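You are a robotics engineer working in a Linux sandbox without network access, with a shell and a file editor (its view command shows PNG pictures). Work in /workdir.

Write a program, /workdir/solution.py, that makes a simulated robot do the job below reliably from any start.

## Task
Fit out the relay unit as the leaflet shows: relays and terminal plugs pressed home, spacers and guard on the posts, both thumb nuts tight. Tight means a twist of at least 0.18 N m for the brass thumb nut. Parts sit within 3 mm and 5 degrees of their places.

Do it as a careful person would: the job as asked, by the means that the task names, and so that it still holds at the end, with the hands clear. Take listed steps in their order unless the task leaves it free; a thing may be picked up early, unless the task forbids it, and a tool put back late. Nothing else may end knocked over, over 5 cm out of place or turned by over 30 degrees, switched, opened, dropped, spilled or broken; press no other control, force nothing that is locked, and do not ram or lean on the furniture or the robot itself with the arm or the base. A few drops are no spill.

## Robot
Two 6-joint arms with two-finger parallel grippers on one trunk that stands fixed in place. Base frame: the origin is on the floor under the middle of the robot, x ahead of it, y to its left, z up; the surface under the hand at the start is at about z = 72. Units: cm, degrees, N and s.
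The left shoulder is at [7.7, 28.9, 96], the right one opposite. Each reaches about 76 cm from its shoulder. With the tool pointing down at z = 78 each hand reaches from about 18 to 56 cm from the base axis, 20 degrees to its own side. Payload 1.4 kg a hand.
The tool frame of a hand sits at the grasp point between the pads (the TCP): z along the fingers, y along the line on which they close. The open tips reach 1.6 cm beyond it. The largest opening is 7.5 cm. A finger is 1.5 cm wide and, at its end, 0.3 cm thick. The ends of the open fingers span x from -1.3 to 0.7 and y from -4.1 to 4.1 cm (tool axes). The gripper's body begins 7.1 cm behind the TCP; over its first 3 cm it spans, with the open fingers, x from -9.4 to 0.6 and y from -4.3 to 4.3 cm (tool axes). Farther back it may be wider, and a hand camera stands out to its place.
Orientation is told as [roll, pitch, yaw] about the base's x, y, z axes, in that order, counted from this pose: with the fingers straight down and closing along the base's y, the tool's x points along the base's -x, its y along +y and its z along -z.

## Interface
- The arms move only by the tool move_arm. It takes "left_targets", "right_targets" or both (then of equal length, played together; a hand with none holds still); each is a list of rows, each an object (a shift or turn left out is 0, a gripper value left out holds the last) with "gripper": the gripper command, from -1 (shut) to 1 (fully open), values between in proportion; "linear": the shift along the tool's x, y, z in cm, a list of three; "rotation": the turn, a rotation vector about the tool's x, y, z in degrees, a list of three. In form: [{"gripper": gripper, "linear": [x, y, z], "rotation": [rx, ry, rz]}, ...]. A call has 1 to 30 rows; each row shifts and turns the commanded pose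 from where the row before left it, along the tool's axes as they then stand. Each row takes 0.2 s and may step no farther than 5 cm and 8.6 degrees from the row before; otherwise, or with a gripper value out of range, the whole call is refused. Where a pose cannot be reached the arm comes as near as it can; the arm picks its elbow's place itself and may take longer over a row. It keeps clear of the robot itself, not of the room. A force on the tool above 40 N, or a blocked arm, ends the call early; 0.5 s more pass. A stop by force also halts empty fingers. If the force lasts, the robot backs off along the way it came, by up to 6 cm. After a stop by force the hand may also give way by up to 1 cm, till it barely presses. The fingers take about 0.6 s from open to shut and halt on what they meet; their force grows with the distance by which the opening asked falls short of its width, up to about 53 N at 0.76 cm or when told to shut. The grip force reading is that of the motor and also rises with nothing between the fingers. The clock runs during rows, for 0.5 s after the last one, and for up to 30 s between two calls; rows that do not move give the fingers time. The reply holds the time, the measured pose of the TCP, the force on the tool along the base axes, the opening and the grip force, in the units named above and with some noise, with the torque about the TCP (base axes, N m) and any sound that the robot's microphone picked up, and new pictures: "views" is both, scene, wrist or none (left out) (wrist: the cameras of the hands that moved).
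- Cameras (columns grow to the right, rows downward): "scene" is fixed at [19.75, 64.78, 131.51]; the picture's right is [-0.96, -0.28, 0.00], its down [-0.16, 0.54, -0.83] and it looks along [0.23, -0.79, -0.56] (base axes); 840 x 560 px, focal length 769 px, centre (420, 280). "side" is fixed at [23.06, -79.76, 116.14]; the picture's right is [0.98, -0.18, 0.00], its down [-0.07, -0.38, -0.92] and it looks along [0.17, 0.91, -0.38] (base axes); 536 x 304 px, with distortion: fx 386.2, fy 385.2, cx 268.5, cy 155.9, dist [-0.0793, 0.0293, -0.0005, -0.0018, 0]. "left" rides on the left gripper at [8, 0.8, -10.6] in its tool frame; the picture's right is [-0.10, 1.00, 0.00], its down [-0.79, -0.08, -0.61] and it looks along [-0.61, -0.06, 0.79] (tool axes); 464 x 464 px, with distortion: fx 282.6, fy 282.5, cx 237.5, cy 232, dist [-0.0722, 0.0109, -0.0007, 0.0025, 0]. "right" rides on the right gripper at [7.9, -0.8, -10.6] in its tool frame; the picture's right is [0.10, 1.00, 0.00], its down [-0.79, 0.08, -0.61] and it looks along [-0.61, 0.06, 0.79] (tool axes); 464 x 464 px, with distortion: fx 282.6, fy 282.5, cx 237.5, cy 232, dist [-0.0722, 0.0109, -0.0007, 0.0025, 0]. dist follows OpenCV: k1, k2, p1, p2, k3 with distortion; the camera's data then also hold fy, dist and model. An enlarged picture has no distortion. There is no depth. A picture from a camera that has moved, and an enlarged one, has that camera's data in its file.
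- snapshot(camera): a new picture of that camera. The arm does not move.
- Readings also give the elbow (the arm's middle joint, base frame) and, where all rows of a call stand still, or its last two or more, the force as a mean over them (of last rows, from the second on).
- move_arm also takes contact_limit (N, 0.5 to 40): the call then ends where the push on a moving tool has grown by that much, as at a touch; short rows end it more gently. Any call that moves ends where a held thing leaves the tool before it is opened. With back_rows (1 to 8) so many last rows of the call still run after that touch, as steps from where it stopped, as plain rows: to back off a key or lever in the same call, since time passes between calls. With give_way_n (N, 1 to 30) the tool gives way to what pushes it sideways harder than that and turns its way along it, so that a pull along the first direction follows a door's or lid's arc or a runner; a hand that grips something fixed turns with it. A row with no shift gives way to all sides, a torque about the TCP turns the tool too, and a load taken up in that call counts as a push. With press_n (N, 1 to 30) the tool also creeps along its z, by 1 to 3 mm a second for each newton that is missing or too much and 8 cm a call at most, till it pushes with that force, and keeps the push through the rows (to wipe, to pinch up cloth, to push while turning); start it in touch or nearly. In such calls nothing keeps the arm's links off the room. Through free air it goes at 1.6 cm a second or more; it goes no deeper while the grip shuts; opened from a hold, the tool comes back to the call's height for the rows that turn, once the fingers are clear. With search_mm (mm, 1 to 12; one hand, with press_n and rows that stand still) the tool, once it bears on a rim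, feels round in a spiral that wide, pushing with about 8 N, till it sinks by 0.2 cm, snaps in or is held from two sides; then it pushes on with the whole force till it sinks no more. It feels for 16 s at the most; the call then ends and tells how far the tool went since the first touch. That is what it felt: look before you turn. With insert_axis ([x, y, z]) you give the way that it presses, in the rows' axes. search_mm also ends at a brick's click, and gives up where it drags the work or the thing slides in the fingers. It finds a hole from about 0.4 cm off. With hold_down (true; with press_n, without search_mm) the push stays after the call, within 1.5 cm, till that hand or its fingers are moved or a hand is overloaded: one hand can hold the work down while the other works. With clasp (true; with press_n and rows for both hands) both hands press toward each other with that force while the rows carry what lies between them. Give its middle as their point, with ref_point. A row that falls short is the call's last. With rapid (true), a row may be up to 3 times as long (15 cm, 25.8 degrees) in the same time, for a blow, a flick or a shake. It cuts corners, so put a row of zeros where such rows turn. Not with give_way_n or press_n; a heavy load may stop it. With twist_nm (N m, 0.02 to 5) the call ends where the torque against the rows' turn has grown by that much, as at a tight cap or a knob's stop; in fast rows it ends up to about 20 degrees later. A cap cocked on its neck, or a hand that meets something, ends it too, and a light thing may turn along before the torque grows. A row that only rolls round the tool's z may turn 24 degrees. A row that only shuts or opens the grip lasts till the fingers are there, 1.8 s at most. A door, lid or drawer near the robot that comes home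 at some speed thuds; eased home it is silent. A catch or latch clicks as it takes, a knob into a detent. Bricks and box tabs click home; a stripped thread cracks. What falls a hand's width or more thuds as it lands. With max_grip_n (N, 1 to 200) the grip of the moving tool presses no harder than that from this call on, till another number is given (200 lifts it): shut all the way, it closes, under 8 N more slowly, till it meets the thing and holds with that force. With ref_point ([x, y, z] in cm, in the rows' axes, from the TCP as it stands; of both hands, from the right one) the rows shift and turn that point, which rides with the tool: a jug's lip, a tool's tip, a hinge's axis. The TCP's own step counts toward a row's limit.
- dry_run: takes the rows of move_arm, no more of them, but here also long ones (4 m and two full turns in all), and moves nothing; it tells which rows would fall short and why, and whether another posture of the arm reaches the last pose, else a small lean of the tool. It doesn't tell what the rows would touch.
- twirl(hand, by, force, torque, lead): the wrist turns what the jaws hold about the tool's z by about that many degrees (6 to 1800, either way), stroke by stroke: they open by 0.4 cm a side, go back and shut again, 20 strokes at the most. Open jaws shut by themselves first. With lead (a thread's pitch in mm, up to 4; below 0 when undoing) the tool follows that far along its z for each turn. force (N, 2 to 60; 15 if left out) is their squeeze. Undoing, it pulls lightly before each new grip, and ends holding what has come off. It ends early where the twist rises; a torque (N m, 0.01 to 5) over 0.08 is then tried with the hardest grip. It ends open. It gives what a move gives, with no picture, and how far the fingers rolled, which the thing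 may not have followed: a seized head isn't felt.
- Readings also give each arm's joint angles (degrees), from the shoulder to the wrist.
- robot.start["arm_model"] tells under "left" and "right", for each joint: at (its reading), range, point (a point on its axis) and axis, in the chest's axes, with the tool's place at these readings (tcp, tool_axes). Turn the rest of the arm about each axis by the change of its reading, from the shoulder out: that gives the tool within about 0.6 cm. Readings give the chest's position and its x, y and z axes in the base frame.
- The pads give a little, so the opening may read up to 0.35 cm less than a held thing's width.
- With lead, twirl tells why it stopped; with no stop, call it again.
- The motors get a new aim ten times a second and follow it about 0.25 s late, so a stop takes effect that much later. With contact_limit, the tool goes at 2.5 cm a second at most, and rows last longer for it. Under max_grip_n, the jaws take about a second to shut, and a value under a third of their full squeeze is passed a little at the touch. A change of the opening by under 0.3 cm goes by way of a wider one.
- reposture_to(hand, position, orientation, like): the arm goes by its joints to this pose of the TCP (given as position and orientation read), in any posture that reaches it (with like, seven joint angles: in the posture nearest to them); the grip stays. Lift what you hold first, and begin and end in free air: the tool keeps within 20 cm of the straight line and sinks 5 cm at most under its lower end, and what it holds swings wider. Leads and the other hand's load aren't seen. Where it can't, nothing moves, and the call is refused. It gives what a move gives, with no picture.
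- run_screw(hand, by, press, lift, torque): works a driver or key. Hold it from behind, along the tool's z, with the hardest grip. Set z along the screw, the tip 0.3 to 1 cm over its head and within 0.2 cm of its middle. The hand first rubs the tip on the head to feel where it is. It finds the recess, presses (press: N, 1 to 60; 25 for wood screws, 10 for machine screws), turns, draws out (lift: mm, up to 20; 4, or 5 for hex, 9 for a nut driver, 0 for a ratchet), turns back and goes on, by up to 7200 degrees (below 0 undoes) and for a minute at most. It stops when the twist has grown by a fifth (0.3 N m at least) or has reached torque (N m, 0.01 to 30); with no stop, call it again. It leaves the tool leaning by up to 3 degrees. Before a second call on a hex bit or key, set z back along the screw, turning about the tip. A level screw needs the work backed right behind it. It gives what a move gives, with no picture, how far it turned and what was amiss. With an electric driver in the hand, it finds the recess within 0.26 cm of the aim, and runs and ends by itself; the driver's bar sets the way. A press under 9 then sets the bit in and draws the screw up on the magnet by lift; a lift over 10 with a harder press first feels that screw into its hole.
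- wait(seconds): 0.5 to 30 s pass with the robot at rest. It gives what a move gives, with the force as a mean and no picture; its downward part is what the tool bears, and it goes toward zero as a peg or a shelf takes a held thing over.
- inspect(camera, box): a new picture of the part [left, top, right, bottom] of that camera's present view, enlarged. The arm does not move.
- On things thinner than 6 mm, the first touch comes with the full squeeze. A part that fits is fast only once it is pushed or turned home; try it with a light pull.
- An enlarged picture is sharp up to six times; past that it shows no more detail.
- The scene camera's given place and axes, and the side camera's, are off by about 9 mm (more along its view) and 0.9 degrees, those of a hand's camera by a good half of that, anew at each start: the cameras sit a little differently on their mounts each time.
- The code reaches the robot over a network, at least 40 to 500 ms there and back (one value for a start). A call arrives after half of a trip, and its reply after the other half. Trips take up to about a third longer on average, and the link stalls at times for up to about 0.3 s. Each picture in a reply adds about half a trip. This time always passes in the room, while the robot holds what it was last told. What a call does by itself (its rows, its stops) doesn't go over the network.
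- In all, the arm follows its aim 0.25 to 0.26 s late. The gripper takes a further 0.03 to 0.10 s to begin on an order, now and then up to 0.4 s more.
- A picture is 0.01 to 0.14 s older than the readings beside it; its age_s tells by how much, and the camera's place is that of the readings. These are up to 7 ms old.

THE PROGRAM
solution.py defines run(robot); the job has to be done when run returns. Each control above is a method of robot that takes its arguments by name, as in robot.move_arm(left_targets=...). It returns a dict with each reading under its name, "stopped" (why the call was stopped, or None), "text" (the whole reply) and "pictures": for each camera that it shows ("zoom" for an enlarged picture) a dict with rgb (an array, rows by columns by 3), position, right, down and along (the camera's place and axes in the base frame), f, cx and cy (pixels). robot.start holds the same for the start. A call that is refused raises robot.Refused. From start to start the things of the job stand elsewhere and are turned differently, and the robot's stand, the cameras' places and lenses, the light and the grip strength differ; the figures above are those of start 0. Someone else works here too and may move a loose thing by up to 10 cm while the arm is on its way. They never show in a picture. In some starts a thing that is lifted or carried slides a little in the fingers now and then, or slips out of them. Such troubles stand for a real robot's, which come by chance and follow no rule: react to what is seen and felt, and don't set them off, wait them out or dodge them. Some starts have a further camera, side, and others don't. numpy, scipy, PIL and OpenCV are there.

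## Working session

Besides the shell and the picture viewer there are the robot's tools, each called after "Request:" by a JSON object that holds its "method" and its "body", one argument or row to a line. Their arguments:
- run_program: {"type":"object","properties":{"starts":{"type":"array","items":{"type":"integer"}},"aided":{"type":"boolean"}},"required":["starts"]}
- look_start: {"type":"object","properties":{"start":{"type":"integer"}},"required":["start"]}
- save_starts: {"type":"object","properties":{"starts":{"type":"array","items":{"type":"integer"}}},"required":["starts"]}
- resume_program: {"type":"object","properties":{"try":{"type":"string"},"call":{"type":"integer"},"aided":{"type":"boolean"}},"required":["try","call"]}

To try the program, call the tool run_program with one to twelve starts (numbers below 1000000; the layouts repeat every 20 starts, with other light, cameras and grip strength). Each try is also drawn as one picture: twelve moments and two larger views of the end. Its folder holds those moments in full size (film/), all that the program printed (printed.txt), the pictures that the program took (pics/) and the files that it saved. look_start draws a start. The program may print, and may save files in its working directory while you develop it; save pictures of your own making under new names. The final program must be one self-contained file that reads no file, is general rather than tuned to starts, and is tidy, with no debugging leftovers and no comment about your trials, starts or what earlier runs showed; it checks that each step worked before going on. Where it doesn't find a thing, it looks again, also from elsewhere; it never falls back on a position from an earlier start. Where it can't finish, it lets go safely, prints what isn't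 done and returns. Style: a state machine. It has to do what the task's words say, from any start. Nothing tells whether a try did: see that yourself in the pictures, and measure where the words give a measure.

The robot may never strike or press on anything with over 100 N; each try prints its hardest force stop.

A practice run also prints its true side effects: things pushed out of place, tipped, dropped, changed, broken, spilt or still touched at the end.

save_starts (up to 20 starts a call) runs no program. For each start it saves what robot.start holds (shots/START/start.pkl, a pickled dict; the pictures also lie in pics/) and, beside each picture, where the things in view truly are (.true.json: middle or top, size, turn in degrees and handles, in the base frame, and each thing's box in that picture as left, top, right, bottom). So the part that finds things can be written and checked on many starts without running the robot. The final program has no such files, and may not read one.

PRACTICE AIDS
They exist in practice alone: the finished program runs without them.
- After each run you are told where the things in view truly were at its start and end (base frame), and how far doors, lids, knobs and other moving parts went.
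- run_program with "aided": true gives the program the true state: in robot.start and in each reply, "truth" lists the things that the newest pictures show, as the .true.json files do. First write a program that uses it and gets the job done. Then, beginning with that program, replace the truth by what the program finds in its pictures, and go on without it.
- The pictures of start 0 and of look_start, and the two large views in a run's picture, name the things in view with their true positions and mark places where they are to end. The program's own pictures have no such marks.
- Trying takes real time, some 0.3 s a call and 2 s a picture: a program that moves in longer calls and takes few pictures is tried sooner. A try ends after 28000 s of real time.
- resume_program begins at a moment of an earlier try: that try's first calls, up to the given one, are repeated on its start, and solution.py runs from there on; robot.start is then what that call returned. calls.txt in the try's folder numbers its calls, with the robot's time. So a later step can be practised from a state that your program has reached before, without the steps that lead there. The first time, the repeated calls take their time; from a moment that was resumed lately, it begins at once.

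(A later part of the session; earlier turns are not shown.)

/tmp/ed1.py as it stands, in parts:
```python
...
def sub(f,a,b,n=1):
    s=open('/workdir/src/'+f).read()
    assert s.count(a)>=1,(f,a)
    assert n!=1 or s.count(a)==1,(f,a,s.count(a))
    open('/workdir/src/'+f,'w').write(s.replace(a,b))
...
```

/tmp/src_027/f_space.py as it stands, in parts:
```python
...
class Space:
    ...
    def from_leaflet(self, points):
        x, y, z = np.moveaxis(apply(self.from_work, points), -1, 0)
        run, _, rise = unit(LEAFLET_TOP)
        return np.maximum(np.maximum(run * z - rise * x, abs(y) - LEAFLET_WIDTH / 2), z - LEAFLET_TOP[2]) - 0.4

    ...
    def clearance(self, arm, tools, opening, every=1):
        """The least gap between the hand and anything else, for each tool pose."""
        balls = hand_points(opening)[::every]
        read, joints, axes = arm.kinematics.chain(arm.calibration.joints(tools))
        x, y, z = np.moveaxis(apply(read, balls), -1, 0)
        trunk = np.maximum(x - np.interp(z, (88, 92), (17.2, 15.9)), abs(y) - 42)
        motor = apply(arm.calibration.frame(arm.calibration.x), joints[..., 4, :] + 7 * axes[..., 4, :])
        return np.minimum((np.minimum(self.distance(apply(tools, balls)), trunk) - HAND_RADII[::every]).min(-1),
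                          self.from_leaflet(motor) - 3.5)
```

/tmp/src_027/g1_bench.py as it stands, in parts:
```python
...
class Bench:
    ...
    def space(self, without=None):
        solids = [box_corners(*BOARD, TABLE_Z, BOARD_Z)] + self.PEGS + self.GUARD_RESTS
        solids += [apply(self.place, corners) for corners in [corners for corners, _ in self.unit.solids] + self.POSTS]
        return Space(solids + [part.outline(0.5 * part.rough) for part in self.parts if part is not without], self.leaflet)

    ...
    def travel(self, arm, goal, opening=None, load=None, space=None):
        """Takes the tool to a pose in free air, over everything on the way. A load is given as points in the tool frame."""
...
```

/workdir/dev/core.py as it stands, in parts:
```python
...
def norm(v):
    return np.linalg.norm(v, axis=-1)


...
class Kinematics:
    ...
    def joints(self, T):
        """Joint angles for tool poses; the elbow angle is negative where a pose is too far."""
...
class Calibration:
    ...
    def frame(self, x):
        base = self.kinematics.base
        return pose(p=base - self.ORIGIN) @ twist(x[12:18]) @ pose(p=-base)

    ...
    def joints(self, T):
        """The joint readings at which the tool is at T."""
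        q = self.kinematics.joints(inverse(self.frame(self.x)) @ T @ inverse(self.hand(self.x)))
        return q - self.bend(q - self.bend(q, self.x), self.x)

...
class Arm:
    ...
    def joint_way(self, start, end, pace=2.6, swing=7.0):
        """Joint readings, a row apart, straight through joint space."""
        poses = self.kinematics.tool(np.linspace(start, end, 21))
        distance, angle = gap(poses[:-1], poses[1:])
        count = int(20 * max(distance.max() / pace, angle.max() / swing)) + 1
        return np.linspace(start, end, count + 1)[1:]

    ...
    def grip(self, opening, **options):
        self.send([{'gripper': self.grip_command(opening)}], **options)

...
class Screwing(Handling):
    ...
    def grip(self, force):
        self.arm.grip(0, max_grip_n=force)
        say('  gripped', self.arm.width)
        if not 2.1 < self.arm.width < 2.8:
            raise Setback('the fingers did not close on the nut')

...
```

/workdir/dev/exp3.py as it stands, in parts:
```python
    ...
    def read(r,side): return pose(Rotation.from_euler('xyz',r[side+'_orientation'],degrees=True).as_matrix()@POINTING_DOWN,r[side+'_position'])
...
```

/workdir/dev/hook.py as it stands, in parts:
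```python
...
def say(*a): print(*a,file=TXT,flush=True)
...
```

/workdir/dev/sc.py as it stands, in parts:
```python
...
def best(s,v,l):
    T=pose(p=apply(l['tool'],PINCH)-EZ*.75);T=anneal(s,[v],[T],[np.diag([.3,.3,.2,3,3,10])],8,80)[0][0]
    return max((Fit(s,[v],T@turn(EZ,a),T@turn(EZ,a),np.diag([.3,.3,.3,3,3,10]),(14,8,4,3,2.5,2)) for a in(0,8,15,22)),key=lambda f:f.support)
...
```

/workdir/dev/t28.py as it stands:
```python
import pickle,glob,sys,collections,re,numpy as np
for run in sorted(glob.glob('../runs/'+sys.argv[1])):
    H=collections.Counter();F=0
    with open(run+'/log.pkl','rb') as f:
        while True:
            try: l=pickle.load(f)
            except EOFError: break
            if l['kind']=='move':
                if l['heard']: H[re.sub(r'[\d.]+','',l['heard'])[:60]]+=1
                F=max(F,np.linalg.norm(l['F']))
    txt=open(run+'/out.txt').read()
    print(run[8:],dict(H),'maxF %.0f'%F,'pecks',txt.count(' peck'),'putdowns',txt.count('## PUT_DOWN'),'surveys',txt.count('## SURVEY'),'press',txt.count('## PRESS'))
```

View /workdir/view/a.png

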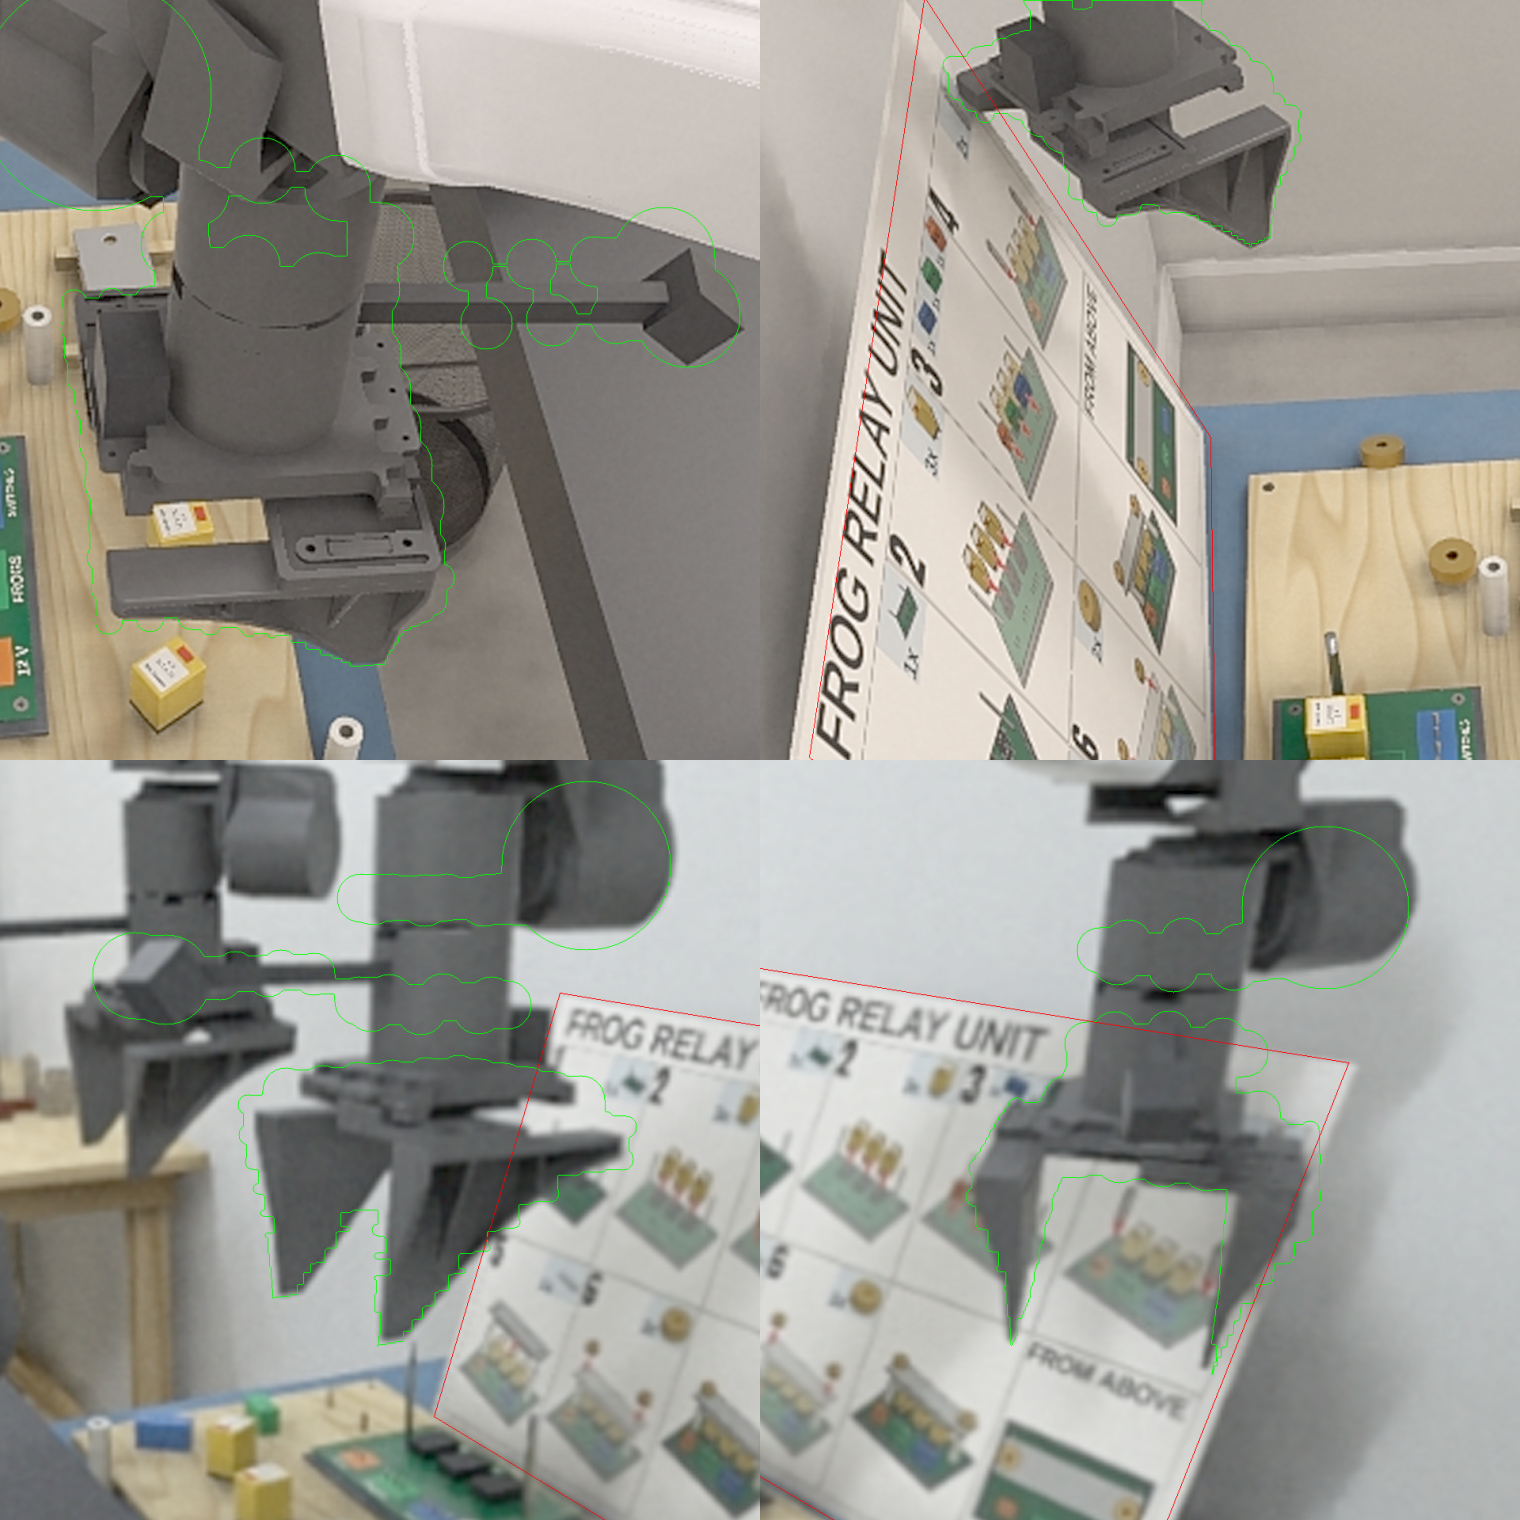

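```bash
cd /workdir && python3 - <<'E'
exec(open('/tmp/ed1.py').read())
print(open('/tmp/ed1.py').read())
E
grep -n "def travel" -A30 src/g1_bench.py; grep -n "def find_leaflet" -A16 src/g1_bench.py
```

```text
import re
def sub(f,a,b,n=1):
    s=open('/workdir/src/'+f).read()
    assert s.count(a)>=1,(f,a)
    assert n!=1 or s.count(a)==1,(f,a,s.count(a))
    open('/workdir/src/'+f,'w').write(s.replace(a,b))
def cut(f,a,b,new):
    s=open('/workdir/src/'+f).read()
    i=s.index(a);j=s.index(b,i) if b else len(s)
    open('/workdir/src/'+f,'w').write(s[:i]+new+s[j:])

74:    def travel(self, arm, goal, opening=None, load=None, space=None):
75-        """Takes the tool to a pose in free air, over everything on the way. A load is given as points in the tool frame."""
76-        space = space or self.space()
77-        start, end = arm.goal, arm.calibration.joints(goal)
78-        best = None
79-        for stretch, lift in [(stretch, lift) for stretch in (0, 12, 24) for lift in (0, 3, 6, 10, 15, 22)]:
80-            detour = np.array([0, lift - stretch / 3, -stretch, lift + stretch * 2 / 3, 0, 0])
81-            raised = [np.clip(q + detour, arm.kinematics.low + 2, arm.kinematics.high - 2) for q in (start, end)]
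82-            stops = [start] + raised * int(detour.any()) + [end]
83-            path = np.concatenate([arm.joint_way(a, b, 1.0) for a, b in zip(stops, stops[1:])])
84-            tools = arm.calibration.tool(path)
85-            room = space.clearance(arm, tools, max(arm.width, opening or 0))
86-            if load is not None:
87-                room = np.minimum(room, space.distance(apply(tools, load)).min(-1))
88-            away = np.minimum(*(norm(tools[:, :3, 3] - T[:3, 3]) for T in (arm.tool, goal)))
89-            margin = (room - np.minimum(0.1 + 0.25 * away, 2.0)).min()
90-            if best is None or margin > best[0] + 0.05:
91-                best = margin, stops
92-            if margin > 0:
93-                break
94-        path = np.concatenate([arm.joint_way(a, b) for a, b in zip(best[1], best[1][1:])])
95-        path = np.r_[path[:-1], np.linspace(np.r_[[start], path][-2], end, 4)[1:]]
96-        if not arm.follow(path, opening, 0.8):
97-            raise Setback('the %s arm was held up on its way' % arm.side)
98-
99-    def viewpoint(self, arm, point, distance, yaw=None, lean=0.0, space=None):
100-        """A reachable tool pose that has the point in the clear part of the picture, and how far it is off the wish."""
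101-        space = space or self.space()
102-        bearing = arm.bearing(point)
103-        wished = bearing / 2 if yaw is None else yaw
104-        yaws, leans, far = (a.ravel() for a in np.meshgrid(bearing + np.arange(-105, 106, 15.0), np.arange(-20, 46, 5.0),
178:    def find_leaflet(self, views):
179-        grid = pose(p=[(x, y, TABLE_Z) for x in np.arange(7, 15, 0.7) for y in np.arange(-12, 6, 0.7)])
180-        grid = np.concatenate([grid @ turn(EZ, yaw) for yaw in (-3, -1, 1, 3)])
181-        explained, covered, _ = colour_match(self.panel, views, grid)
182-        start = grid[(explained / (covered + 0.1 * covered.mean())).argmax()]
183-        twists = np.diag([0.6, 0.6, 0.02, 0.1, 0.3, 2.5])
184-        start = Fit(self.panel, views, start, start, twists, (9, 6, 4, 3)).T
185-        fits = [Fit(self.panel, views, T, T, twists, (6, 4, 3)) for T in start @ pose(p=np.outer(np.arange(-5, 5.1, 1.0), EY))]
186-        fit = max(fits, key=lambda fit: fit.support + 0.5 * fit.match)
187-        if fit.support > 0.4:
188-            self.leaflet = fit.T
189-        say('leaflet', untwist(fit.T), 'sup %.2f match %.2f' % (fit.support, fit.match))
190-        return fit.support > 0.4
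```

```bash
cd /workdir && python3 - <<'E'
exec(open('/tmp/ed1.py').read())
sub('g1_bench.py',"""        space = space or self.space()
        start, end = arm.goal, arm.calibration.joints(goal)
""","""        space = space or self.space()
        if opening and space.clearance(arm, arm.tool, opening) < min(space.clearance(arm, arm.tool, arm.width) - 0.1, 0.3):
            say('opens late', space.clearance(arm, arm.tool, opening), space.clearance(arm, arm.tool, arm.width))
            self.travel(arm, goal, load=load, space=space)
            return arm.grip(opening)
        start, end = arm.goal, arm.calibration.joints(goal)
""")
sub('g1_bench.py',"""        path = np.concatenate([arm.joint_way(a, b) for a, b in zip(best[1], best[1][1:])])
""","""        say('travel margin %.2f stops %d' % (best[0], len(best[1])))
        path = np.concatenate([arm.joint_way(a, b) for a, b in zip(best[1], best[1][1:])])
""")
sub('g1_bench.py','''        """Takes the tool to a pose in free air, over everything on the way. A load is given as points in the tool frame."""
''','''        """Takes the tool to a pose in free air, over everything on the way. A load is given as points in the tool frame.

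        The fingers open as the move begins, or at its end where they have no room before.
        """
''')
sub('f_space.py',"self.from_leaflet(motor) - 3.5)","self.from_leaflet(motor) - 4.2)")
E
cd dev && python3 build.py && (timeout 570 python3 t34.py 8.8 1 3 7 8 10 4 > a.txt 2>&1 & timeout 570 python3 t34.py 8.8 11 13 15 16 17 19 > b.txt 2>&1; wait; cat a.txt b.txt | cut -c1-200); cd .. && python3 dev/build.py dev/hook.py dev/main.py && bash dev/smoke.sh
```

```text
layout 1 putdowns 5 
    relay [9.00 2.00 -1.00] tilt 90: | r (70,40)->(60,40) lf -1.3 | l (-120,-30)->(-90,60) lf 19.8 | l (-90,20)->(-0,20) lf 6.3
    green plug [3.00 14.00 -0.00] tilt 0: | l (39,10)->(-0,10) lf 0.8 | l (-90,20)->(-0,20) lf 10.3
layout 3 putdowns 5 
    relay [11.00 16.00 -1.00] tilt 90: | r (15,50)->(60,50) lf -0.5 | l (60,-30)->(30,60) lf 9.0 | l (-60,30)->(-90,30) lf 5.3
    relay [4.00 -16.00 1.00] tilt 0: | r (-44,20)->(60,20) lf 0.6 | r (-30,20)->(90,20) lf 3.2
layout 7 putdowns 4 
    relay [4.00 19.00 1.00] tilt 0: | l (18,10)->(-90,10) lf 0.8 | r (90,20)->(-0,20) lf 6.5
    spacer [8.00 -15.00 0.00] tilt 0: | r (17,30)->(90,30) lf 0.3
    nut [9.00 -2.00 -1.00] tilt 0: T1 T2 | r (-0,30)->(45,30) lf 0.8
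layout 8 putdowns 3 
    nut [8.00 -16.00 -1.00] tilt 19: T1 T2 | r (-17,36)->(30,20) lf 1.4
layout 10 putdowns 5 
    green plug [8.00 12.00 -0.00] tilt 24: | l (-63,26)->(-60,50) lf -1.3 | r (30,20)->(90,20) lf 5.0
layout 4 putdowns 0 
    spacer [11.00 21.00 0.00] tilt 0: | l (36,30)->(-90,30) lf -0.6
layout 11 putdowns 3 
    spacer [15.00 22.00 0.00] tilt 0: | l (-77,50)->(-90,50) lf 1.3 | r (60,20)->(90,20) lf 6.0
    nut [8.00 -13.00 -1.00] tilt 44: T1 T2 | r (-60,24)->(135,-20) lf -1.5
layout 13 putdowns 1 
    blue plug [7.00 -23.00 -0.00] tilt 0: | r (-16,30)->(90,30) lf 0.8 | l (-90,20)->(-0,20) lf 9.9
layout 15 putdowns 1 
    relay [-20.00 -5.00 -1.00] tilt 90: | r (84,40)->(-120,-50) lf 3.2 | r (60,20)->(-0,20) lf 0.3
    nut [-1.00 -26.00 -1.00] tilt 18: | r (58,20)->(30,30) lf 0.9
    screw right 80.0 -40.0 lean 10 lf 1.3
    nut [-4.00 -17.00 -0.00] tilt 0: | r (3,10)->(30,10) lf 0.1
    screw right -240.0 -360.0 lean 5 lf 0.1
layout 16 putdowns 1 
    relay [4.00 12.00 1.00] tilt 0: | r (43,30)->(-0,30) lf 1.4
    orange plug [6.00 -11.00 -0.00] tilt 0: T1 T2 | r (-3,20)->(-30,20) lf -0.3 | r (60,20)->(-0,20) lf 4.4
    blue plug [2.00 21.00 -0.00] tilt 20: | l (26,10)->(-0,30) lf 0.9
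    nut [3.00 -29.00 -1.00] tilt 0: | r (-18,10)->(30,10) lf 0.3
layout 17 putdowns 0 
    nut [2.00 -16.00 -0.00] tilt 0: | r (11,20)->(15,20) lf 0.2
    screw right 80.0 -40.0 lean 10 lf 0.8
    nut [-18.00 -4.00 -1.00] tilt 20: T1 T2 | r (14,-10)->(30,10) lf 0.6
    screw right 50.0 -70.0 lean 5 lf 0.5
layout 19 putdowns 1 
    green plug [2.00 -26.00 -0.00] tilt 25: | r (-12,-5)->(-0,20) lf 0.5
    spacer [8.00 10.00 0.00] tilt 0: | l (14,30)->(-90,30) lf -0.0
undefined set()
unknown attrs set()
reached first move
```

Request:
{"method": "run_program", "body": {
  "starts": [261,263,264,267,268,270,271,273,275,276,277,279],
  "aided": false
}}

```text
start 261: the program ran to its end; ended at 2211 s after 1049 calls; force stops 0; side effects: none; picture: runs/031_start261/film.png
truly, at the start (base frame, cm): white spacer middle [29.1, -7.8, 74.4], turned 57.0 degrees; white spacer middle [31.0, 20.9, 74.4], turned -119.0 degrees; relay guard middle [37.1, -7.4, 73.7], turned -88.0 degrees; yellow relay middle [32.6, 10.0, 75.0], turned -121.0 degrees; yellow relay middle [57.6, 1.9, 73.0], turned 160.0 degrees; yellow relay middle [47.8, -14.7, 75.0], turned -131.0 degrees; orange terminal plug middle [29.7, -1.3, 72.7], turned 104.0 degrees; green terminal plug middle [51.5, 13.2, 73.9], turned -141.0 degrees; blue terminal plug middle [43.0, 13.4, 73.9], turned -89.0 degrees; brass thumb nut middle [58.4, -28.1, 72.6], turned -1.0 degrees; brass thumb nut middle [46.6, -26.6, 72.6], turned -1.0 degrees; relay unit middle [48.7, -0.3, 76.7], turned -90.0 degrees; relay unit leaflet middle [66.9, -2.8, 86.5], turned -90.0 degrees
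truly, at the end (base frame, cm): white spacer middle [50.5, -7.1, 76.5], turned 61.0 degrees; white spacer middle [50.5, 6.5, 76.5], turned -136.0 degrees; relay guard middle [50.5, -0.2, 78.8], turned -90.0 degrees; yellow relay middle [50.4, 3.4, 76.5], turned -90.0 degrees; yellow relay middle [50.4, -4.0, 76.5], turned -90.0 degrees; yellow relay middle [50.4, -0.3, 76.5], turned -90.0 degrees; orange terminal plug middle [45.8, 4.8, 75.1], turned -90.0 degrees; green terminal plug middle [45.7, 0.3, 75.1], turned -91.0 degrees; blue terminal plug middle [45.8, -4.8, 75.1], turned -90.0 degrees; brass thumb nut middle [50.5, 6.5, 80.0], turned -78.0 degrees; brass thumb nut middle [50.4, -7.1, 80.0], turned -137.0 degrees
The relay unit is fitted out.

start 263: the program ran to its end; ended at 1582 s after 1015 calls; force stops 0; side effects: none; picture: runs/031_start263/film.png
truly, at the start (base frame, cm): white spacer middle [25.5, 9.0, 74.4], turned -120.0 degrees; white spacer middle [42.8, 10.6, 75.3], turned -60.0 degrees; relay guard middle [32.5, -22.3, 74.6], turned -89.0 degrees; yellow relay middle [55.1, 10.6, 73.3], turned -75.0 degrees; yellow relay middle [41.2, -21.4, 75.0], turned -98.0 degrees; yellow relay middle [48.1, -20.9, 75.0], turned 46.0 degrees; orange terminal plug middle [25.0, 3.1, 72.7], turned -108.0 degrees; green terminal plug middle [24.3, -15.1, 73.0], turned -14.0 degrees; blue terminal plug middle [27.1, -27.5, 73.9], turned 139.0 degrees; brass thumb nut middle [39.4, -32.3, 72.6], turned 170.0 degrees; brass thumb nut middle [31.9, -7.5, 73.5], turned 143.0 degrees; relay unit middle [43.7, -5.3, 76.7], turned -90.0 degrees; relay unit leaflet middle [61.4, -12.4, 86.5], turned -91.0 degrees
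truly, at the end (base frame, cm): white spacer middle [45.4, -12.1, 76.5], turned -113.0 degrees; white spacer middle [45.6, 1.5, 76.5], turned -158.0 degrees; relay guard middle [45.5, -5.2, 78.8], turned -90.0 degrees; yellow relay middle [45.4, -9.0, 76.5], turned -90.0 degrees; yellow relay middle [45.5, -5.3, 76.5], turned -90.0 degrees; yellow relay middle [45.5, -1.6, 76.5], turned -90.0 degrees; orange terminal plug middle [40.8, -0.2, 75.1], turned -90.0 degrees; green terminal plug middle [40.8, -4.7, 75.1], turned -90.0 degrees; blue terminal plug middle [40.7, -9.8, 75.1], turned -91.0 degrees; brass thumb nut middle [45.5, 1.5, 80.0], turned 126.0 degrees; brass thumb nut middle [45.4, -12.1, 80.0], turned 113.0 degrees
The relay unit is fitted out.

start 264: the program ran to its end; ended at 1374 s after 845 calls; force stops 0; side effects: none; picture: runs/031_start264/film.png
truly, at the start (base frame, cm): white spacer middle [38.8, 5.3, 75.3], turned -152.0 degrees; white spacer middle [59.8, 25.5, 74.4], turned 66.0 degrees; relay guard middle [37.5, -12.3, 74.6], turned -89.0 degrees; yellow relay middle [37.4, 14.6, 75.0], turned 23.0 degrees; yellow relay middle [36.7, 9.5, 75.0], turned 10.0 degrees; yellow relay middle [37.7, 21.5, 75.0], turned -105.0 degrees; orange terminal plug middle [46.6, 19.3, 73.9], turned -49.0 degrees; green terminal plug middle [47.9, -21.4, 73.6], turned -73.0 degrees; blue terminal plug middle [44.5, -15.7, 73.9], turned 167.0 degrees; brass thumb nut middle [30.5, 9.0, 72.8], turned 44.0 degrees; brass thumb nut middle [51.9, -12.9, 73.5], turned -159.0 degrees; relay unit middle [48.7, 4.7, 76.7], turned -90.0 degrees; relay unit leaflet middle [67.1, 0.3, 86.5], turned -91.0 degrees
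truly, at the end (base frame, cm): white spacer middle [50.5, 11.5, 76.5], turned -122.0 degrees; white spacer middle [50.4, -2.2, 76.5], turned 2.0 degrees; relay guard middle [50.5, 4.7, 78.8], turned -91.0 degrees; yellow relay middle [50.4, 0.9, 76.5], turned -91.0 degrees; yellow relay middle [50.5, 4.7, 76.5], turned -91.0 degrees; yellow relay middle [50.5, 8.4, 76.5], turned -91.0 degrees; orange terminal plug middle [45.8, 9.7, 75.1], turned -91.0 degrees; green terminal plug middle [45.8, 5.2, 75.1], turned -90.0 degrees; blue terminal plug middle [45.7, 0.1, 75.1], turned -91.0 degrees; brass thumb nut middle [50.5, 11.5, 80.0], turned 68.0 degrees; brass thumb nut middle [50.4, -2.1, 80.0], turned 169.0 degrees
The relay unit is fitted out.

start 267: the program ran to its end; ended at 1952 s after 966 calls; force stops 0; side effects: none; picture: runs/031_start267/film.png
truly, at the start (base frame, cm): white spacer middle [51.7, -19.9, 74.4], turned -43.0 degrees; white spacer middle [43.4, -19.0, 75.3], turned -143.0 degrees; relay guard middle [32.5, -19.0, 74.6], turned -103.0 degrees; yellow relay middle [47.5, 13.4, 75.0], turned 108.0 degrees; yellow relay middle [34.9, 5.3, 75.0], turned 174.0 degrees; yellow relay middle [38.2, 18.1, 73.3], turned 23.0 degrees; orange terminal plug middle [33.3, -6.0, 73.9], turned 136.0 degrees; green terminal plug middle [24.3, -4.1, 72.7], turned 117.0 degrees; blue terminal plug middle [42.5, 8.1, 73.9], turned -174.0 degrees; brass thumb nut middle [37.9, -33.4, 72.6], turned -78.0 degrees; brass thumb nut middle [52.3, -7.4, 72.6], turned 0.0 degrees; relay unit middle [43.7, -5.3, 76.7], turned -90.0 degrees; relay unit leaflet middle [61.9, -7.8, 86.5], turned -90.0 degrees
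truly, at the end (base frame, cm): white spacer middle [45.6, 1.6, 76.5], turned 59.0 degrees; white spacer middle [45.5, -12.0, 76.5], turned -64.0 degrees; relay guard middle [45.5, -5.2, 78.8], turned -90.0 degrees; yellow relay middle [45.5, -1.5, 76.5], turned -90.0 degrees; yellow relay middle [45.5, -5.2, 76.6], turned -90.0 degrees; yellow relay middle [45.5, -8.9, 76.5], turned -90.0 degrees; orange terminal plug middle [40.8, -0.2, 75.2], turned -90.0 degrees; green terminal plug middle [40.8, -4.7, 75.1], turned -90.0 degrees; blue terminal plug middle [40.8, -9.8, 75.1], turned -90.0 degrees; brass thumb nut middle [45.5, -12.0, 80.0], turned -67.0 degrees; brass thumb nut middle [45.5, 1.6, 80.0], turned 14.0 degrees
The relay unit is fitted out.

start 268: the program ran to its end; ended at 1590 s after 966 calls; force stops 0; side effects: none; picture: runs/031_start268/film.png
truly, at the start (base frame, cm): white spacer middle [48.2, -15.1, 75.3], turned -171.0 degrees; white spacer middle [45.7, 21.0, 74.4], turned -17.0 degrees; relay guard middle [42.5, -17.3, 74.6], turned -89.0 degrees; yellow relay middle [55.1, 14.1, 75.0], turned 41.0 degrees; yellow relay middle [41.3, -4.5, 75.0], turned -40.0 degrees; yellow relay middle [45.2, 7.2, 75.0], turned 6.0 degrees; orange terminal plug middle [42.6, 1.1, 73.9], turned -84.0 degrees; green terminal plug middle [53.7, -26.2, 73.6], turned 141.0 degrees; blue terminal plug middle [34.1, -12.6, 72.7], turned 86.0 degrees; brass thumb nut middle [61.4, -16.6, 72.8], turned 44.0 degrees; brass thumb nut middle [38.2, 13.8, 73.5], turned -67.0 degrees; relay unit middle [53.7, -0.3, 76.7], turned -90.0 degrees; relay unit leaflet middle [72.6, -3.0, 86.5], turned -90.0 degrees
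truly, at the end (base frame, cm): white spacer middle [55.5, -7.1, 76.5], turned -138.0 degrees; white spacer middle [55.6, 6.5, 76.5], turned -73.0 degrees; relay guard middle [55.5, -0.3, 78.8], turned -91.0 degrees; yellow relay middle [55.6, 3.4, 76.5], turned -90.0 degrees; yellow relay middle [55.5, -0.3, 76.5], turned -90.0 degrees; yellow relay middle [55.5, -4.0, 76.5], turned -90.0 degrees; orange terminal plug middle [50.9, 4.7, 75.1], turned -90.0 degrees; green terminal plug middle [50.8, 0.2, 75.1], turned -90.0 degrees; blue terminal plug middle [50.8, -4.9, 75.1], turned -91.0 degrees; brass thumb nut middle [55.5, -7.1, 80.0], turned 17.0 degrees; brass thumb nut middle [55.6, 6.5, 80.0], turned -72.0 degrees
The relay unit is fitted out.

start 270: the program ran to its end; ended at 2069 s after 1145 calls; force stops 0; side effects: none; picture: runs/031_start270/film.png
truly, at the start (base frame, cm): white spacer middle [35.1, 14.3, 75.3], turned 163.0 degrees; white spacer middle [30.3, 7.9, 75.3], turned 58.0 degrees; relay guard middle [32.5, -12.3, 74.6], turned -93.0 degrees; yellow relay middle [27.5, 23.5, 75.0], turned 114.0 degrees; yellow relay middle [42.0, 26.8, 73.0], turned -24.0 degrees; yellow relay middle [34.8, 7.5, 75.0], turned 112.0 degrees; orange terminal plug middle [44.4, -14.5, 73.9], turned -62.0 degrees; green terminal plug middle [51.4, 16.2, 73.6], turned -153.0 degrees; blue terminal plug middle [24.0, -5.2, 72.7], turned -55.0 degrees; brass thumb nut middle [25.0, 11.8, 72.6], turned 58.0 degrees; brass thumb nut middle [38.7, 19.3, 73.5], turned 72.0 degrees; relay unit middle [43.7, 4.7, 76.7], turned -90.0 degrees; relay unit leaflet middle [61.8, -0.1, 86.5], turned -91.0 degrees
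truly, at the end (base frame, cm): white spacer middle [45.4, -2.1, 76.5], turned 149.0 degrees; white spacer middle [45.6, 11.5, 76.5], turned 50.0 degrees; relay guard middle [45.5, 4.6, 78.8], turned -91.0 degrees; yellow relay middle [45.4, 1.0, 76.5], turned -91.0 degrees; yellow relay middle [45.5, 4.7, 76.5], turned -91.0 degrees; yellow relay middle [45.6, 8.4, 76.5], turned -91.0 degrees; orange terminal plug middle [40.9, 9.8, 75.1], turned -91.0 degrees; green terminal plug middle [40.8, 5.3, 75.1], turned -91.0 degrees; blue terminal plug middle [40.7, 0.2, 75.1], turned -91.0 degrees; brass thumb nut middle [45.4, -2.1, 80.0], turned 168.0 degrees; brass thumb nut middle [45.6, 11.5, 80.0], turned 27.0 degrees
The relay unit is fitted out.

start 271: the program ran to its end; ended at 1604 s after 955 calls; force stops 0; side effects: none; picture: runs/031_start271/film.png
truly, at the start (base frame, cm): white spacer middle [58.3, 26.4, 74.4], turned 13.0 degrees; white spacer middle [39.0, -15.8, 75.3], turned 55.0 degrees; relay guard middle [32.5, -12.3, 74.6], turned -89.0 degrees; yellow relay middle [34.5, 1.1, 75.0], turned 51.0 degrees; yellow relay middle [23.8, 0.5, 74.1], turned 177.0 degrees; yellow relay middle [39.0, 18.3, 75.0], turned 45.0 degrees; orange terminal plug middle [43.0, -10.8, 73.9], turned 175.0 degrees; green terminal plug middle [26.8, -19.8, 73.9], turned 137.0 degrees; blue terminal plug middle [25.3, 16.5, 73.5], turned 125.0 degrees; brass thumb nut middle [51.3, -8.6, 73.0], turned 30.0 degrees; brass thumb nut middle [32.9, 10.9, 73.5], turned -131.0 degrees; relay unit middle [43.7, 4.7, 76.7], turned -90.0 degrees; relay unit leaflet middle [61.9, 2.2, 86.5], turned -90.0 degrees
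truly, at the end (base frame, cm): white spacer middle [45.8, 11.5, 76.5], turned -29.0 degrees; white spacer middle [44.9, -2.0, 76.5], turned 144.0 degrees; relay guard middle [45.4, 4.8, 78.8], turned -94.0 degrees; yellow relay middle [45.4, 4.8, 76.5], turned -94.0 degrees; yellow relay middle [45.6, 8.5, 76.5], turned -94.0 degrees; yellow relay middle [45.1, 1.1, 76.5], turned -94.0 degrees; orange terminal plug middle [41.0, 10.1, 75.1], turned -93.0 degrees; green terminal plug middle [40.7, 5.6, 75.1], turned -94.0 degrees; blue terminal plug middle [40.4, 0.5, 75.1], turned -94.0 degrees; brass thumb nut middle [44.9, -2.0, 80.0], turned 101.0 degrees; brass thumb nut middle [45.8, 11.6, 80.0], turned -164.0 degrees
The relay unit is fitted out.

start 273: the program ran to its end; ended at 1678 s after 925 calls; force stops 0; side effects: none; picture: runs/031_start273/film.png
truly, at the start (base frame, cm): white spacer middle [57.3, 19.5, 74.4], turned -104.0 degrees; white spacer middle [34.5, 0.5, 75.3], turned 146.0 degrees; relay guard middle [34.2, -14.3, 74.6], turned -87.0 degrees; yellow relay middle [36.5, 13.3, 75.0], turned -177.0 degrees; yellow relay middle [46.2, -12.7, 75.0], turned 28.0 degrees; yellow relay middle [42.0, 21.9, 74.1], turned -107.0 degrees; orange terminal plug middle [23.8, 4.7, 73.0], turned 170.0 degrees; green terminal plug middle [27.6, 15.8, 73.9], turned -60.0 degrees; blue terminal plug middle [50.3, -23.4, 73.9], turned 74.0 degrees; brass thumb nut middle [26.6, -11.8, 73.5], turned 66.0 degrees; brass thumb nut middle [45.8, -18.9, 73.5], turned -162.0 degrees; relay unit middle [43.7, -0.3, 76.7], turned -90.0 degrees; relay unit leaflet middle [61.7, -5.4, 86.5], turned -92.0 degrees
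truly, at the end (base frame, cm): white spacer middle [45.7, 6.6, 76.5], turned -140.0 degrees; white spacer middle [45.5, -7.0, 76.5], turned 175.0 degrees; relay guard middle [45.6, -0.2, 78.8], turned -91.0 degrees; yellow relay middle [45.6, 3.5, 76.5], turned -91.0 degrees; yellow relay middle [45.6, -0.2, 76.5], turned -91.0 degrees; yellow relay middle [45.5, -3.9, 76.5], turned -91.0 degrees; orange terminal plug middle [40.9, 4.8, 75.1], turned -90.0 degrees; green terminal plug middle [40.9, 0.3, 75.1], turned -90.0 degrees; blue terminal plug middle [40.8, -4.8, 75.1], turned -91.0 degrees; brass thumb nut middle [45.7, 6.6, 80.0], turned 65.0 degrees; brass thumb nut middle [45.5, -7.0, 80.0], turned 169.0 degrees
The relay unit is fitted out.

start 275: the program ran to its end; ended at 1529 s after 967 calls; force stops 0; side effects: none; picture: runs/031_start275/film.png
truly, at the start (base frame, cm): white spacer middle [25.6, 1.0, 74.4], turned 29.0 degrees; white spacer middle [37.4, -23.1, 75.3], turned -65.0 degrees; relay guard middle [32.4, -24.3, 74.6], turned -85.0 degrees; yellow relay middle [31.5, -10.7, 75.0], turned -81.0 degrees; yellow relay middle [24.0, -15.0, 73.0], turned 174.0 degrees; yellow relay middle [33.0, -2.8, 75.0], turned -58.0 degrees; orange terminal plug middle [43.3, -23.3, 73.9], turned -84.0 degrees; green terminal plug middle [38.6, 4.5, 73.9], turned 85.0 degrees; blue terminal plug middle [31.3, 4.5, 73.9], turned 144.0 degrees; brass thumb nut middle [42.9, -36.3, 72.8], turned -91.0 degrees; brass thumb nut middle [39.4, -27.2, 73.5], turned 93.0 degrees; relay unit middle [43.7, -10.3, 76.7], turned -90.0 degrees; relay unit leaflet middle [58.7, -17.9, 86.5], turned -88.0 degrees
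truly, at the end (base frame, cm): white spacer middle [45.2, -17.2, 76.5], turned 21.0 degrees; white spacer middle [45.5, -3.6, 76.5], turned -41.0 degrees; relay guard middle [45.4, -10.3, 78.8], turned -91.0 degrees; yellow relay middle [45.4, -10.4, 76.5], turned -91.0 degrees; yellow relay middle [45.3, -14.1, 76.5], turned -91.0 degrees; yellow relay middle [45.4, -6.7, 76.5], turned -91.0 degrees; orange terminal plug middle [40.7, -5.3, 75.1], turned -92.0 degrees; green terminal plug middle [40.7, -9.8, 75.1], turned -92.0 degrees; blue terminal plug middle [40.6, -14.9, 75.1], turned -91.0 degrees; brass thumb nut middle [45.5, -3.6, 80.0], turned 0.0 degrees; brass thumb nut middle [45.2, -17.2, 80.0], turned 81.0 degrees; relay unit leaflet middle [58.7, -17.9, 86.5], turned -88.0 degrees
The relay unit is fitted out.

start 276: the program ran to its end; ended at 1478 s after 930 calls; force stops 0; side effects: none; picture: runs/031_start276/film.png
truly, at the start (base frame, cm): white spacer middle [31.5, 2.0, 75.3], turned -141.0 degrees; white spacer middle [28.7, 5.8, 74.4], turned 13.0 degrees; relay guard middle [37.5, -22.3, 74.6], turned -89.0 degrees; yellow relay middle [53.0, 7.1, 75.0], turned -47.0 degrees; yellow relay middle [36.1, 5.6, 75.0], turned 4.0 degrees; yellow relay middle [38.6, -7.5, 75.0], turned 7.0 degrees; orange terminal plug middle [55.2, -15.9, 73.9], turned -3.0 degrees; green terminal plug middle [30.4, -3.5, 73.5], turned -147.0 degrees; blue terminal plug middle [50.5, 15.5, 73.7], turned -64.0 degrees; brass thumb nut middle [51.3, -34.4, 72.6], turned -48.0 degrees; brass thumb nut middle [30.6, -20.9, 73.0], turned -16.0 degrees; relay unit middle [48.7, -5.3, 76.7], turned -90.0 degrees; relay unit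 leaflet middle [65.6, -9.2, 86.5], turned -89.0 degrees
truly, at the end (base frame, cm): white spacer middle [50.4, -12.1, 76.5], turned -109.0 degrees; white spacer middle [50.6, 1.5, 76.5], turned -1.0 degrees; relay guard middle [50.5, -5.3, 78.8], turned -91.0 degrees; yellow relay middle [50.6, -1.6, 76.5], turned -91.0 degrees; yellow relay middle [50.4, -9.0, 76.5], turned -91.0 degrees; yellow relay middle [50.5, -5.3, 76.5], turned -91.0 degrees; orange terminal plug middle [45.9, -0.3, 75.1], turned -91.0 degrees; green terminal plug middle [45.8, -4.7, 75.1], turned -91.0 degrees; blue terminal plug middle [45.7, -9.8, 75.1], turned -91.0 degrees; brass thumb nut middle [50.6, 1.5, 80.0], turned -53.0 degrees; brass thumb nut middle [50.4, -12.1, 80.0], turned 69.0 degrees
The relay unit is fitted out.

start 277: the program ran to its end; ended at 1327 s after 877 calls; force stops 0; side effects: none; picture: runs/031_start277/film.png
truly, at the start (base frame, cm): white spacer middle [31.9, 6.4, 75.3], turned -29.0 degrees; white spacer middle [30.8, 11.4, 74.4], turned 124.0 degrees; relay guard middle [32.5, -27.3, 74.6], turned -89.0 degrees; yellow relay middle [24.3, 4.0, 74.1], turned 0.0 degrees; yellow relay middle [24.4, 9.6, 74.1], turned 98.0 degrees; yellow relay middle [42.9, 2.4, 75.0], turned -162.0 degrees; orange terminal plug middle [31.9, -8.8, 73.9], turned 159.0 degrees; green terminal plug middle [33.5, 1.9, 73.9], turned -130.0 degrees; blue terminal plug middle [38.8, 8.6, 73.9], turned -80.0 degrees; brass thumb nut middle [46.2, -26.8, 73.5], turned -79.0 degrees; brass thumb nut middle [25.6, -14.6, 72.8], turned -76.0 degrees; relay unit middle [43.7, -10.3, 76.7], turned -90.0 degrees; relay unit leaflet middle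 [58.5, -8.9, 86.5], turned -92.0 degrees
truly, at the end (base frame, cm): white spacer middle [45.3, -17.1, 76.5], turned 0.0 degrees; white spacer middle [45.5, -3.5, 76.5], turned 163.0 degrees; relay guard middle [45.5, -10.3, 78.8], turned -91.0 degrees; yellow relay middle [45.4, -10.3, 76.5], turned -90.0 degrees; yellow relay middle [45.4, -14.0, 76.5], turned -90.0 degrees; yellow relay middle [45.4, -6.6, 76.5], turned -90.0 degrees; orange terminal plug middle [40.8, -5.2, 75.1], turned -90.0 degrees; green terminal plug middle [40.7, -9.7, 75.1], turned -90.0 degrees; blue terminal plug middle [40.7, -14.8, 75.1], turned -90.0 degrees; brass thumb nut middle [45.3, -17.1, 80.0], turned -93.0 degrees; brass thumb nut middle [45.4, -3.5, 80.0], turned -58.0 degrees
The relay unit is fitted out.

start 279: the program ran to its end; ended at 1479 s after 905 calls; force stops 0; side effects: none; picture: runs/031_start279/film.png
truly, at the start (base frame, cm): white spacer middle [36.2, 15.4, 75.3], turned -13.0 degrees; white spacer middle [51.4, 10.2, 74.4], turned 104.0 degrees; relay guard middle [32.3, -13.9, 74.6], turned -91.0 degrees; yellow relay middle [30.6, 22.7, 73.3], turned -6.0 degrees; yellow relay middle [33.9, 10.2, 75.0], turned 63.0 degrees; yellow relay middle [50.0, 21.5, 74.1], turned -9.0 degrees; orange terminal plug middle [43.7, 13.5, 73.9], turned -153.0 degrees; green terminal plug middle [45.8, -26.2, 73.6], turned -102.0 degrees; blue terminal plug middle [34.1, -2.2, 73.9], turned 14.0 degrees; brass thumb nut middle [39.9, -25.1, 73.5], turned 137.0 degrees; brass thumb nut middle [43.4, -18.7, 73.5], turned -5.0 degrees; relay unit middle [43.7, -0.3, 76.7], turned -90.0 degrees; relay unit leaflet middle [60.8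, 0.3, 86.5], turned -90.0 degrees
truly, at the end (base frame, cm): white spacer middle [45.5, -7.1, 76.5], turned 25.0 degrees; white spacer middle [45.7, 6.5, 76.5], turned 19.0 degrees; relay guard middle [45.6, -0.2, 78.8], turned -91.0 degrees; yellow relay middle [45.6, 3.4, 76.5], turned -91.0 degrees; yellow relay middle [45.5, -0.3, 76.5], turned -91.0 degrees; yellow relay middle [45.5, -4.0, 76.5], turned -91.0 degrees; orange terminal plug middle [40.9, 4.8, 75.1], turned -90.0 degrees; green terminal plug middle [40.9, 0.3, 75.1], turned -91.0 degrees; blue terminal plug middle [40.8, -4.8, 75.1], turned -91.0 degrees; brass thumb nut middle [45.6, 6.5, 80.0], turned 82.0 degrees; brass thumb nut middle [45.4, -7.1, 80.0], turned -35.0 degrees
The relay unit is fitted out.
```

```bash
cd /workdir/dev && cat > t35.py <<'E'
"how far the leaflet's print moves between the first and the last film frame (px; about 0.15 cm each)"
import cv2,glob,sys,numpy as np
for run in sorted(r for g in sys.argv[1].split(',') for r in glob.glob('../runs/'+g)):
    fs=sorted(glob.glob(run+'/film/*.png'));a,b=(cv2.imread(f,0) for f in (fs[0],fs[-1]))
    rgb=cv2.imread(fs[-1]);m=np.zeros_like(a);m[:300,:235]=255
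    p=cv2.goodFeaturesToTrack(b,300,0.05,4,mask=m)
    q,ok,err=cv2.calcOpticalFlowPyrLK(b,a,p,None,winSize=(15,15),maxLevel=2);r,ok2,_=cv2.calcOpticalFlowPyrLK(a,b,q,None,winSize=(15,15),maxLevel=2)
    g=(ok[:,0]>0)&(np.linalg.norm(r-p,axis=2)[:,0]<0.2)&(err[:,0]<14);d=np.linalg.norm(q-p,axis=2)[g,0]
    print(run[8:],g.sum(),'median %.2f p85 %.2f'%(np.median(d),np.percentile(d,85)))
E
python3 t35.py '025_*,026_*,027_*,031_*' | paste - - ; python3 t28.py '031_*' | cut -c1-200; grep -h "SETBACK\|opens late" ../runs/031_*/out.txt | cut -c1-120 | sort | uniq -c | sort -rn | head -40; grep -h "travel margin" ../runs/031_*/out.txt | awk '{n++; if($3<0)a++; if($3<-0.3)b++; if($3<-1)c++} END{print n,a,b,c}'
```

```text
025_start180 157 median 0.06 p85 0.16	025_start183 101 median 1.87 p85 2.81
025_start184 5 median 0.04 p85 0.32	025_start185 48 median 0.10 p85 0.16
025_start186 18 median 0.49 p85 15.71	025_start187 7 median 6.10 p85 16.88
025_start189 13 median 0.07 p85 0.08	025_start190 10 median 0.07 p85 0.11
025_start191 4 median 3.59 p85 3.89	025_start192 114 median 0.07 p85 0.24
025_start195 104 median 0.01 p85 0.02	025_start198 112 median 1.03 p85 1.40
026_start201 6 median 0.07 p85 1.23	026_start202 1 median 0.24 p85 0.24
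026_start205 169 median 0.03 p85 0.13	026_start207 139 median 2.35 p85 2.71
026_start208 115 median 0.02 p85 0.07	026_start209 49 median 3.54 p85 4.48
026_start211 47 median 8.32 p85 10.04	026_start213 86 median 3.21 p85 4.82
026_start214 30 median 0.03 p85 0.07	026_start216 30 median 0.06 p85 4.65
026_start217 1 median 28.85 p85 28.85	
031_start261 {'heard: snap': 6} maxF 16 pecks 19 putdowns 4 surveys 0 press 0
031_start263 {'heard: snap': 6} maxF 14 pecks 12 putdowns 6 surveys 0 press 0
031_start264 {'heard: snap': 6} maxF 16 pecks 11 putdowns 0 surveys 0 press 0
031_start267 {'heard: snap': 6} maxF 14 pecks 11 putdowns 4 surveys 0 press 0
031_start268 {'heard: snap': 6} maxF 17 pecks 12 putdowns 3 surveys 0 press 0
031_start270 {'heard: snap': 6} maxF 15 pecks 19 putdowns 6 surveys 1 press 0
031_start271 {'heard: snap': 6} maxF 15 pecks 12 putdowns 4 surveys 0 press 0
031_start273 {'heard: snap': 6} maxF 15 pecks 14 putdowns 1 surveys 0 press 0
031_start275 {'heard: snap': 6} maxF 15 pecks 13 putdowns 3 surveys 0 press 0
031_start276 {'heard: snap': 6} maxF 16 pecks 15 putdowns 1 surveys 0 press 0
031_start277 {'heard: snap': 6} maxF 15 pecks 12 putdowns 0 surveys 0 press 0
031_start279 {'heard: snap': 6} maxF 15 pecks 13 putdowns 1 surveys 0 press 0
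      1 opens late 0.27000001192092893 0.46749374389648435
      1 opens late -2.208355398917512 0.6735623788833618
      1 opens late -2.102375890895269 0.6893747758865356
      1 opens late -1.8814613470916115 0.7777747225761413
      1 opens late -1.8440103538056272 0.8946621131896972
      1 opens late -1.8246470637099959 0.6735623788833618
      1 opens late -1.7832064868345252 0.9983482074737549
      1 opens late -1.662424972223621 1.1123660516738891
      1 opens late -1.5302832332692524 0.9983482074737549
      1 opens late -1.3940771684309021 1.2370381717681884
      1 opens late -1.3938894812559461 1.2472291841506957
      1 opens late -1.3700081948260798 1.2130381717681884
      1 opens late -1.331407968784516 1.1511012029647827
      1 opens late -1.1267739832354715 1.4000192050933837
      1 opens late -1.0967049259212838 1.156605875968933
      1 opens late -0.8802047397799508 1.3689089183807372
      1 opens late -0.8217526377355779 1.3689089183807372
      1 opens late -0.4576955230751725 1.3327727870941162
      1 opens late -0.45168815783356275 1.3327727870941162
      1 SETBACK Setback('the fingers did not get round the green plug')
1016 17 10 2
numpy/_core/fromnumeric.py:3860: RuntimeWarning: Mean of empty slice.
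  return _methods._mean(a, axis=axis, dtype=dtype,
numpy/_core/_methods.py:144: RuntimeWarning: invalid value encountered in divide
  ret = ret.dtype.type(ret / rcount)
Traceback (most recent call last):
  File "/workdir/dev/t35.py", line 9, in <module>
    print(run[8:],g.sum(),'median %.2f p85 %.2f'%(np.median(d),np.percentile(d,85)))
                                                               ~~~~~~~~~~~~~^^^^^^
IndexError: index -1 is out of bounds for axis 0 with size 0
```

```bash
cd /workdir/dev && python3 - <<'E'
import cv2,glob,numpy as np
ims=[]
for run in sorted(glob.glob('../runs/031_*')):
    fs=sorted(glob.glob(run+'/film/*.png'));a,b=(cv2.imread(f) for f in (fs[0],fs[-1]))
    ga,gb=(cv2.cvtColor(x,cv2.COLOR_BGR2GRAY) for x in (a,b))
    im=np.dstack([gb,gb,ga]);im=cv2.resize(im,(512,320),interpolation=cv2.INTER_AREA);cv2.putText(im,run[-3:],(5,20),0,0.7,(0,255,255),2);ims.append(im)
cv2.imwrite('../view/a.png',np.vstack([np.hstack(ims[i:i+3]) for i in range(0,12,3)]))
E
```

```text
(no output)
```

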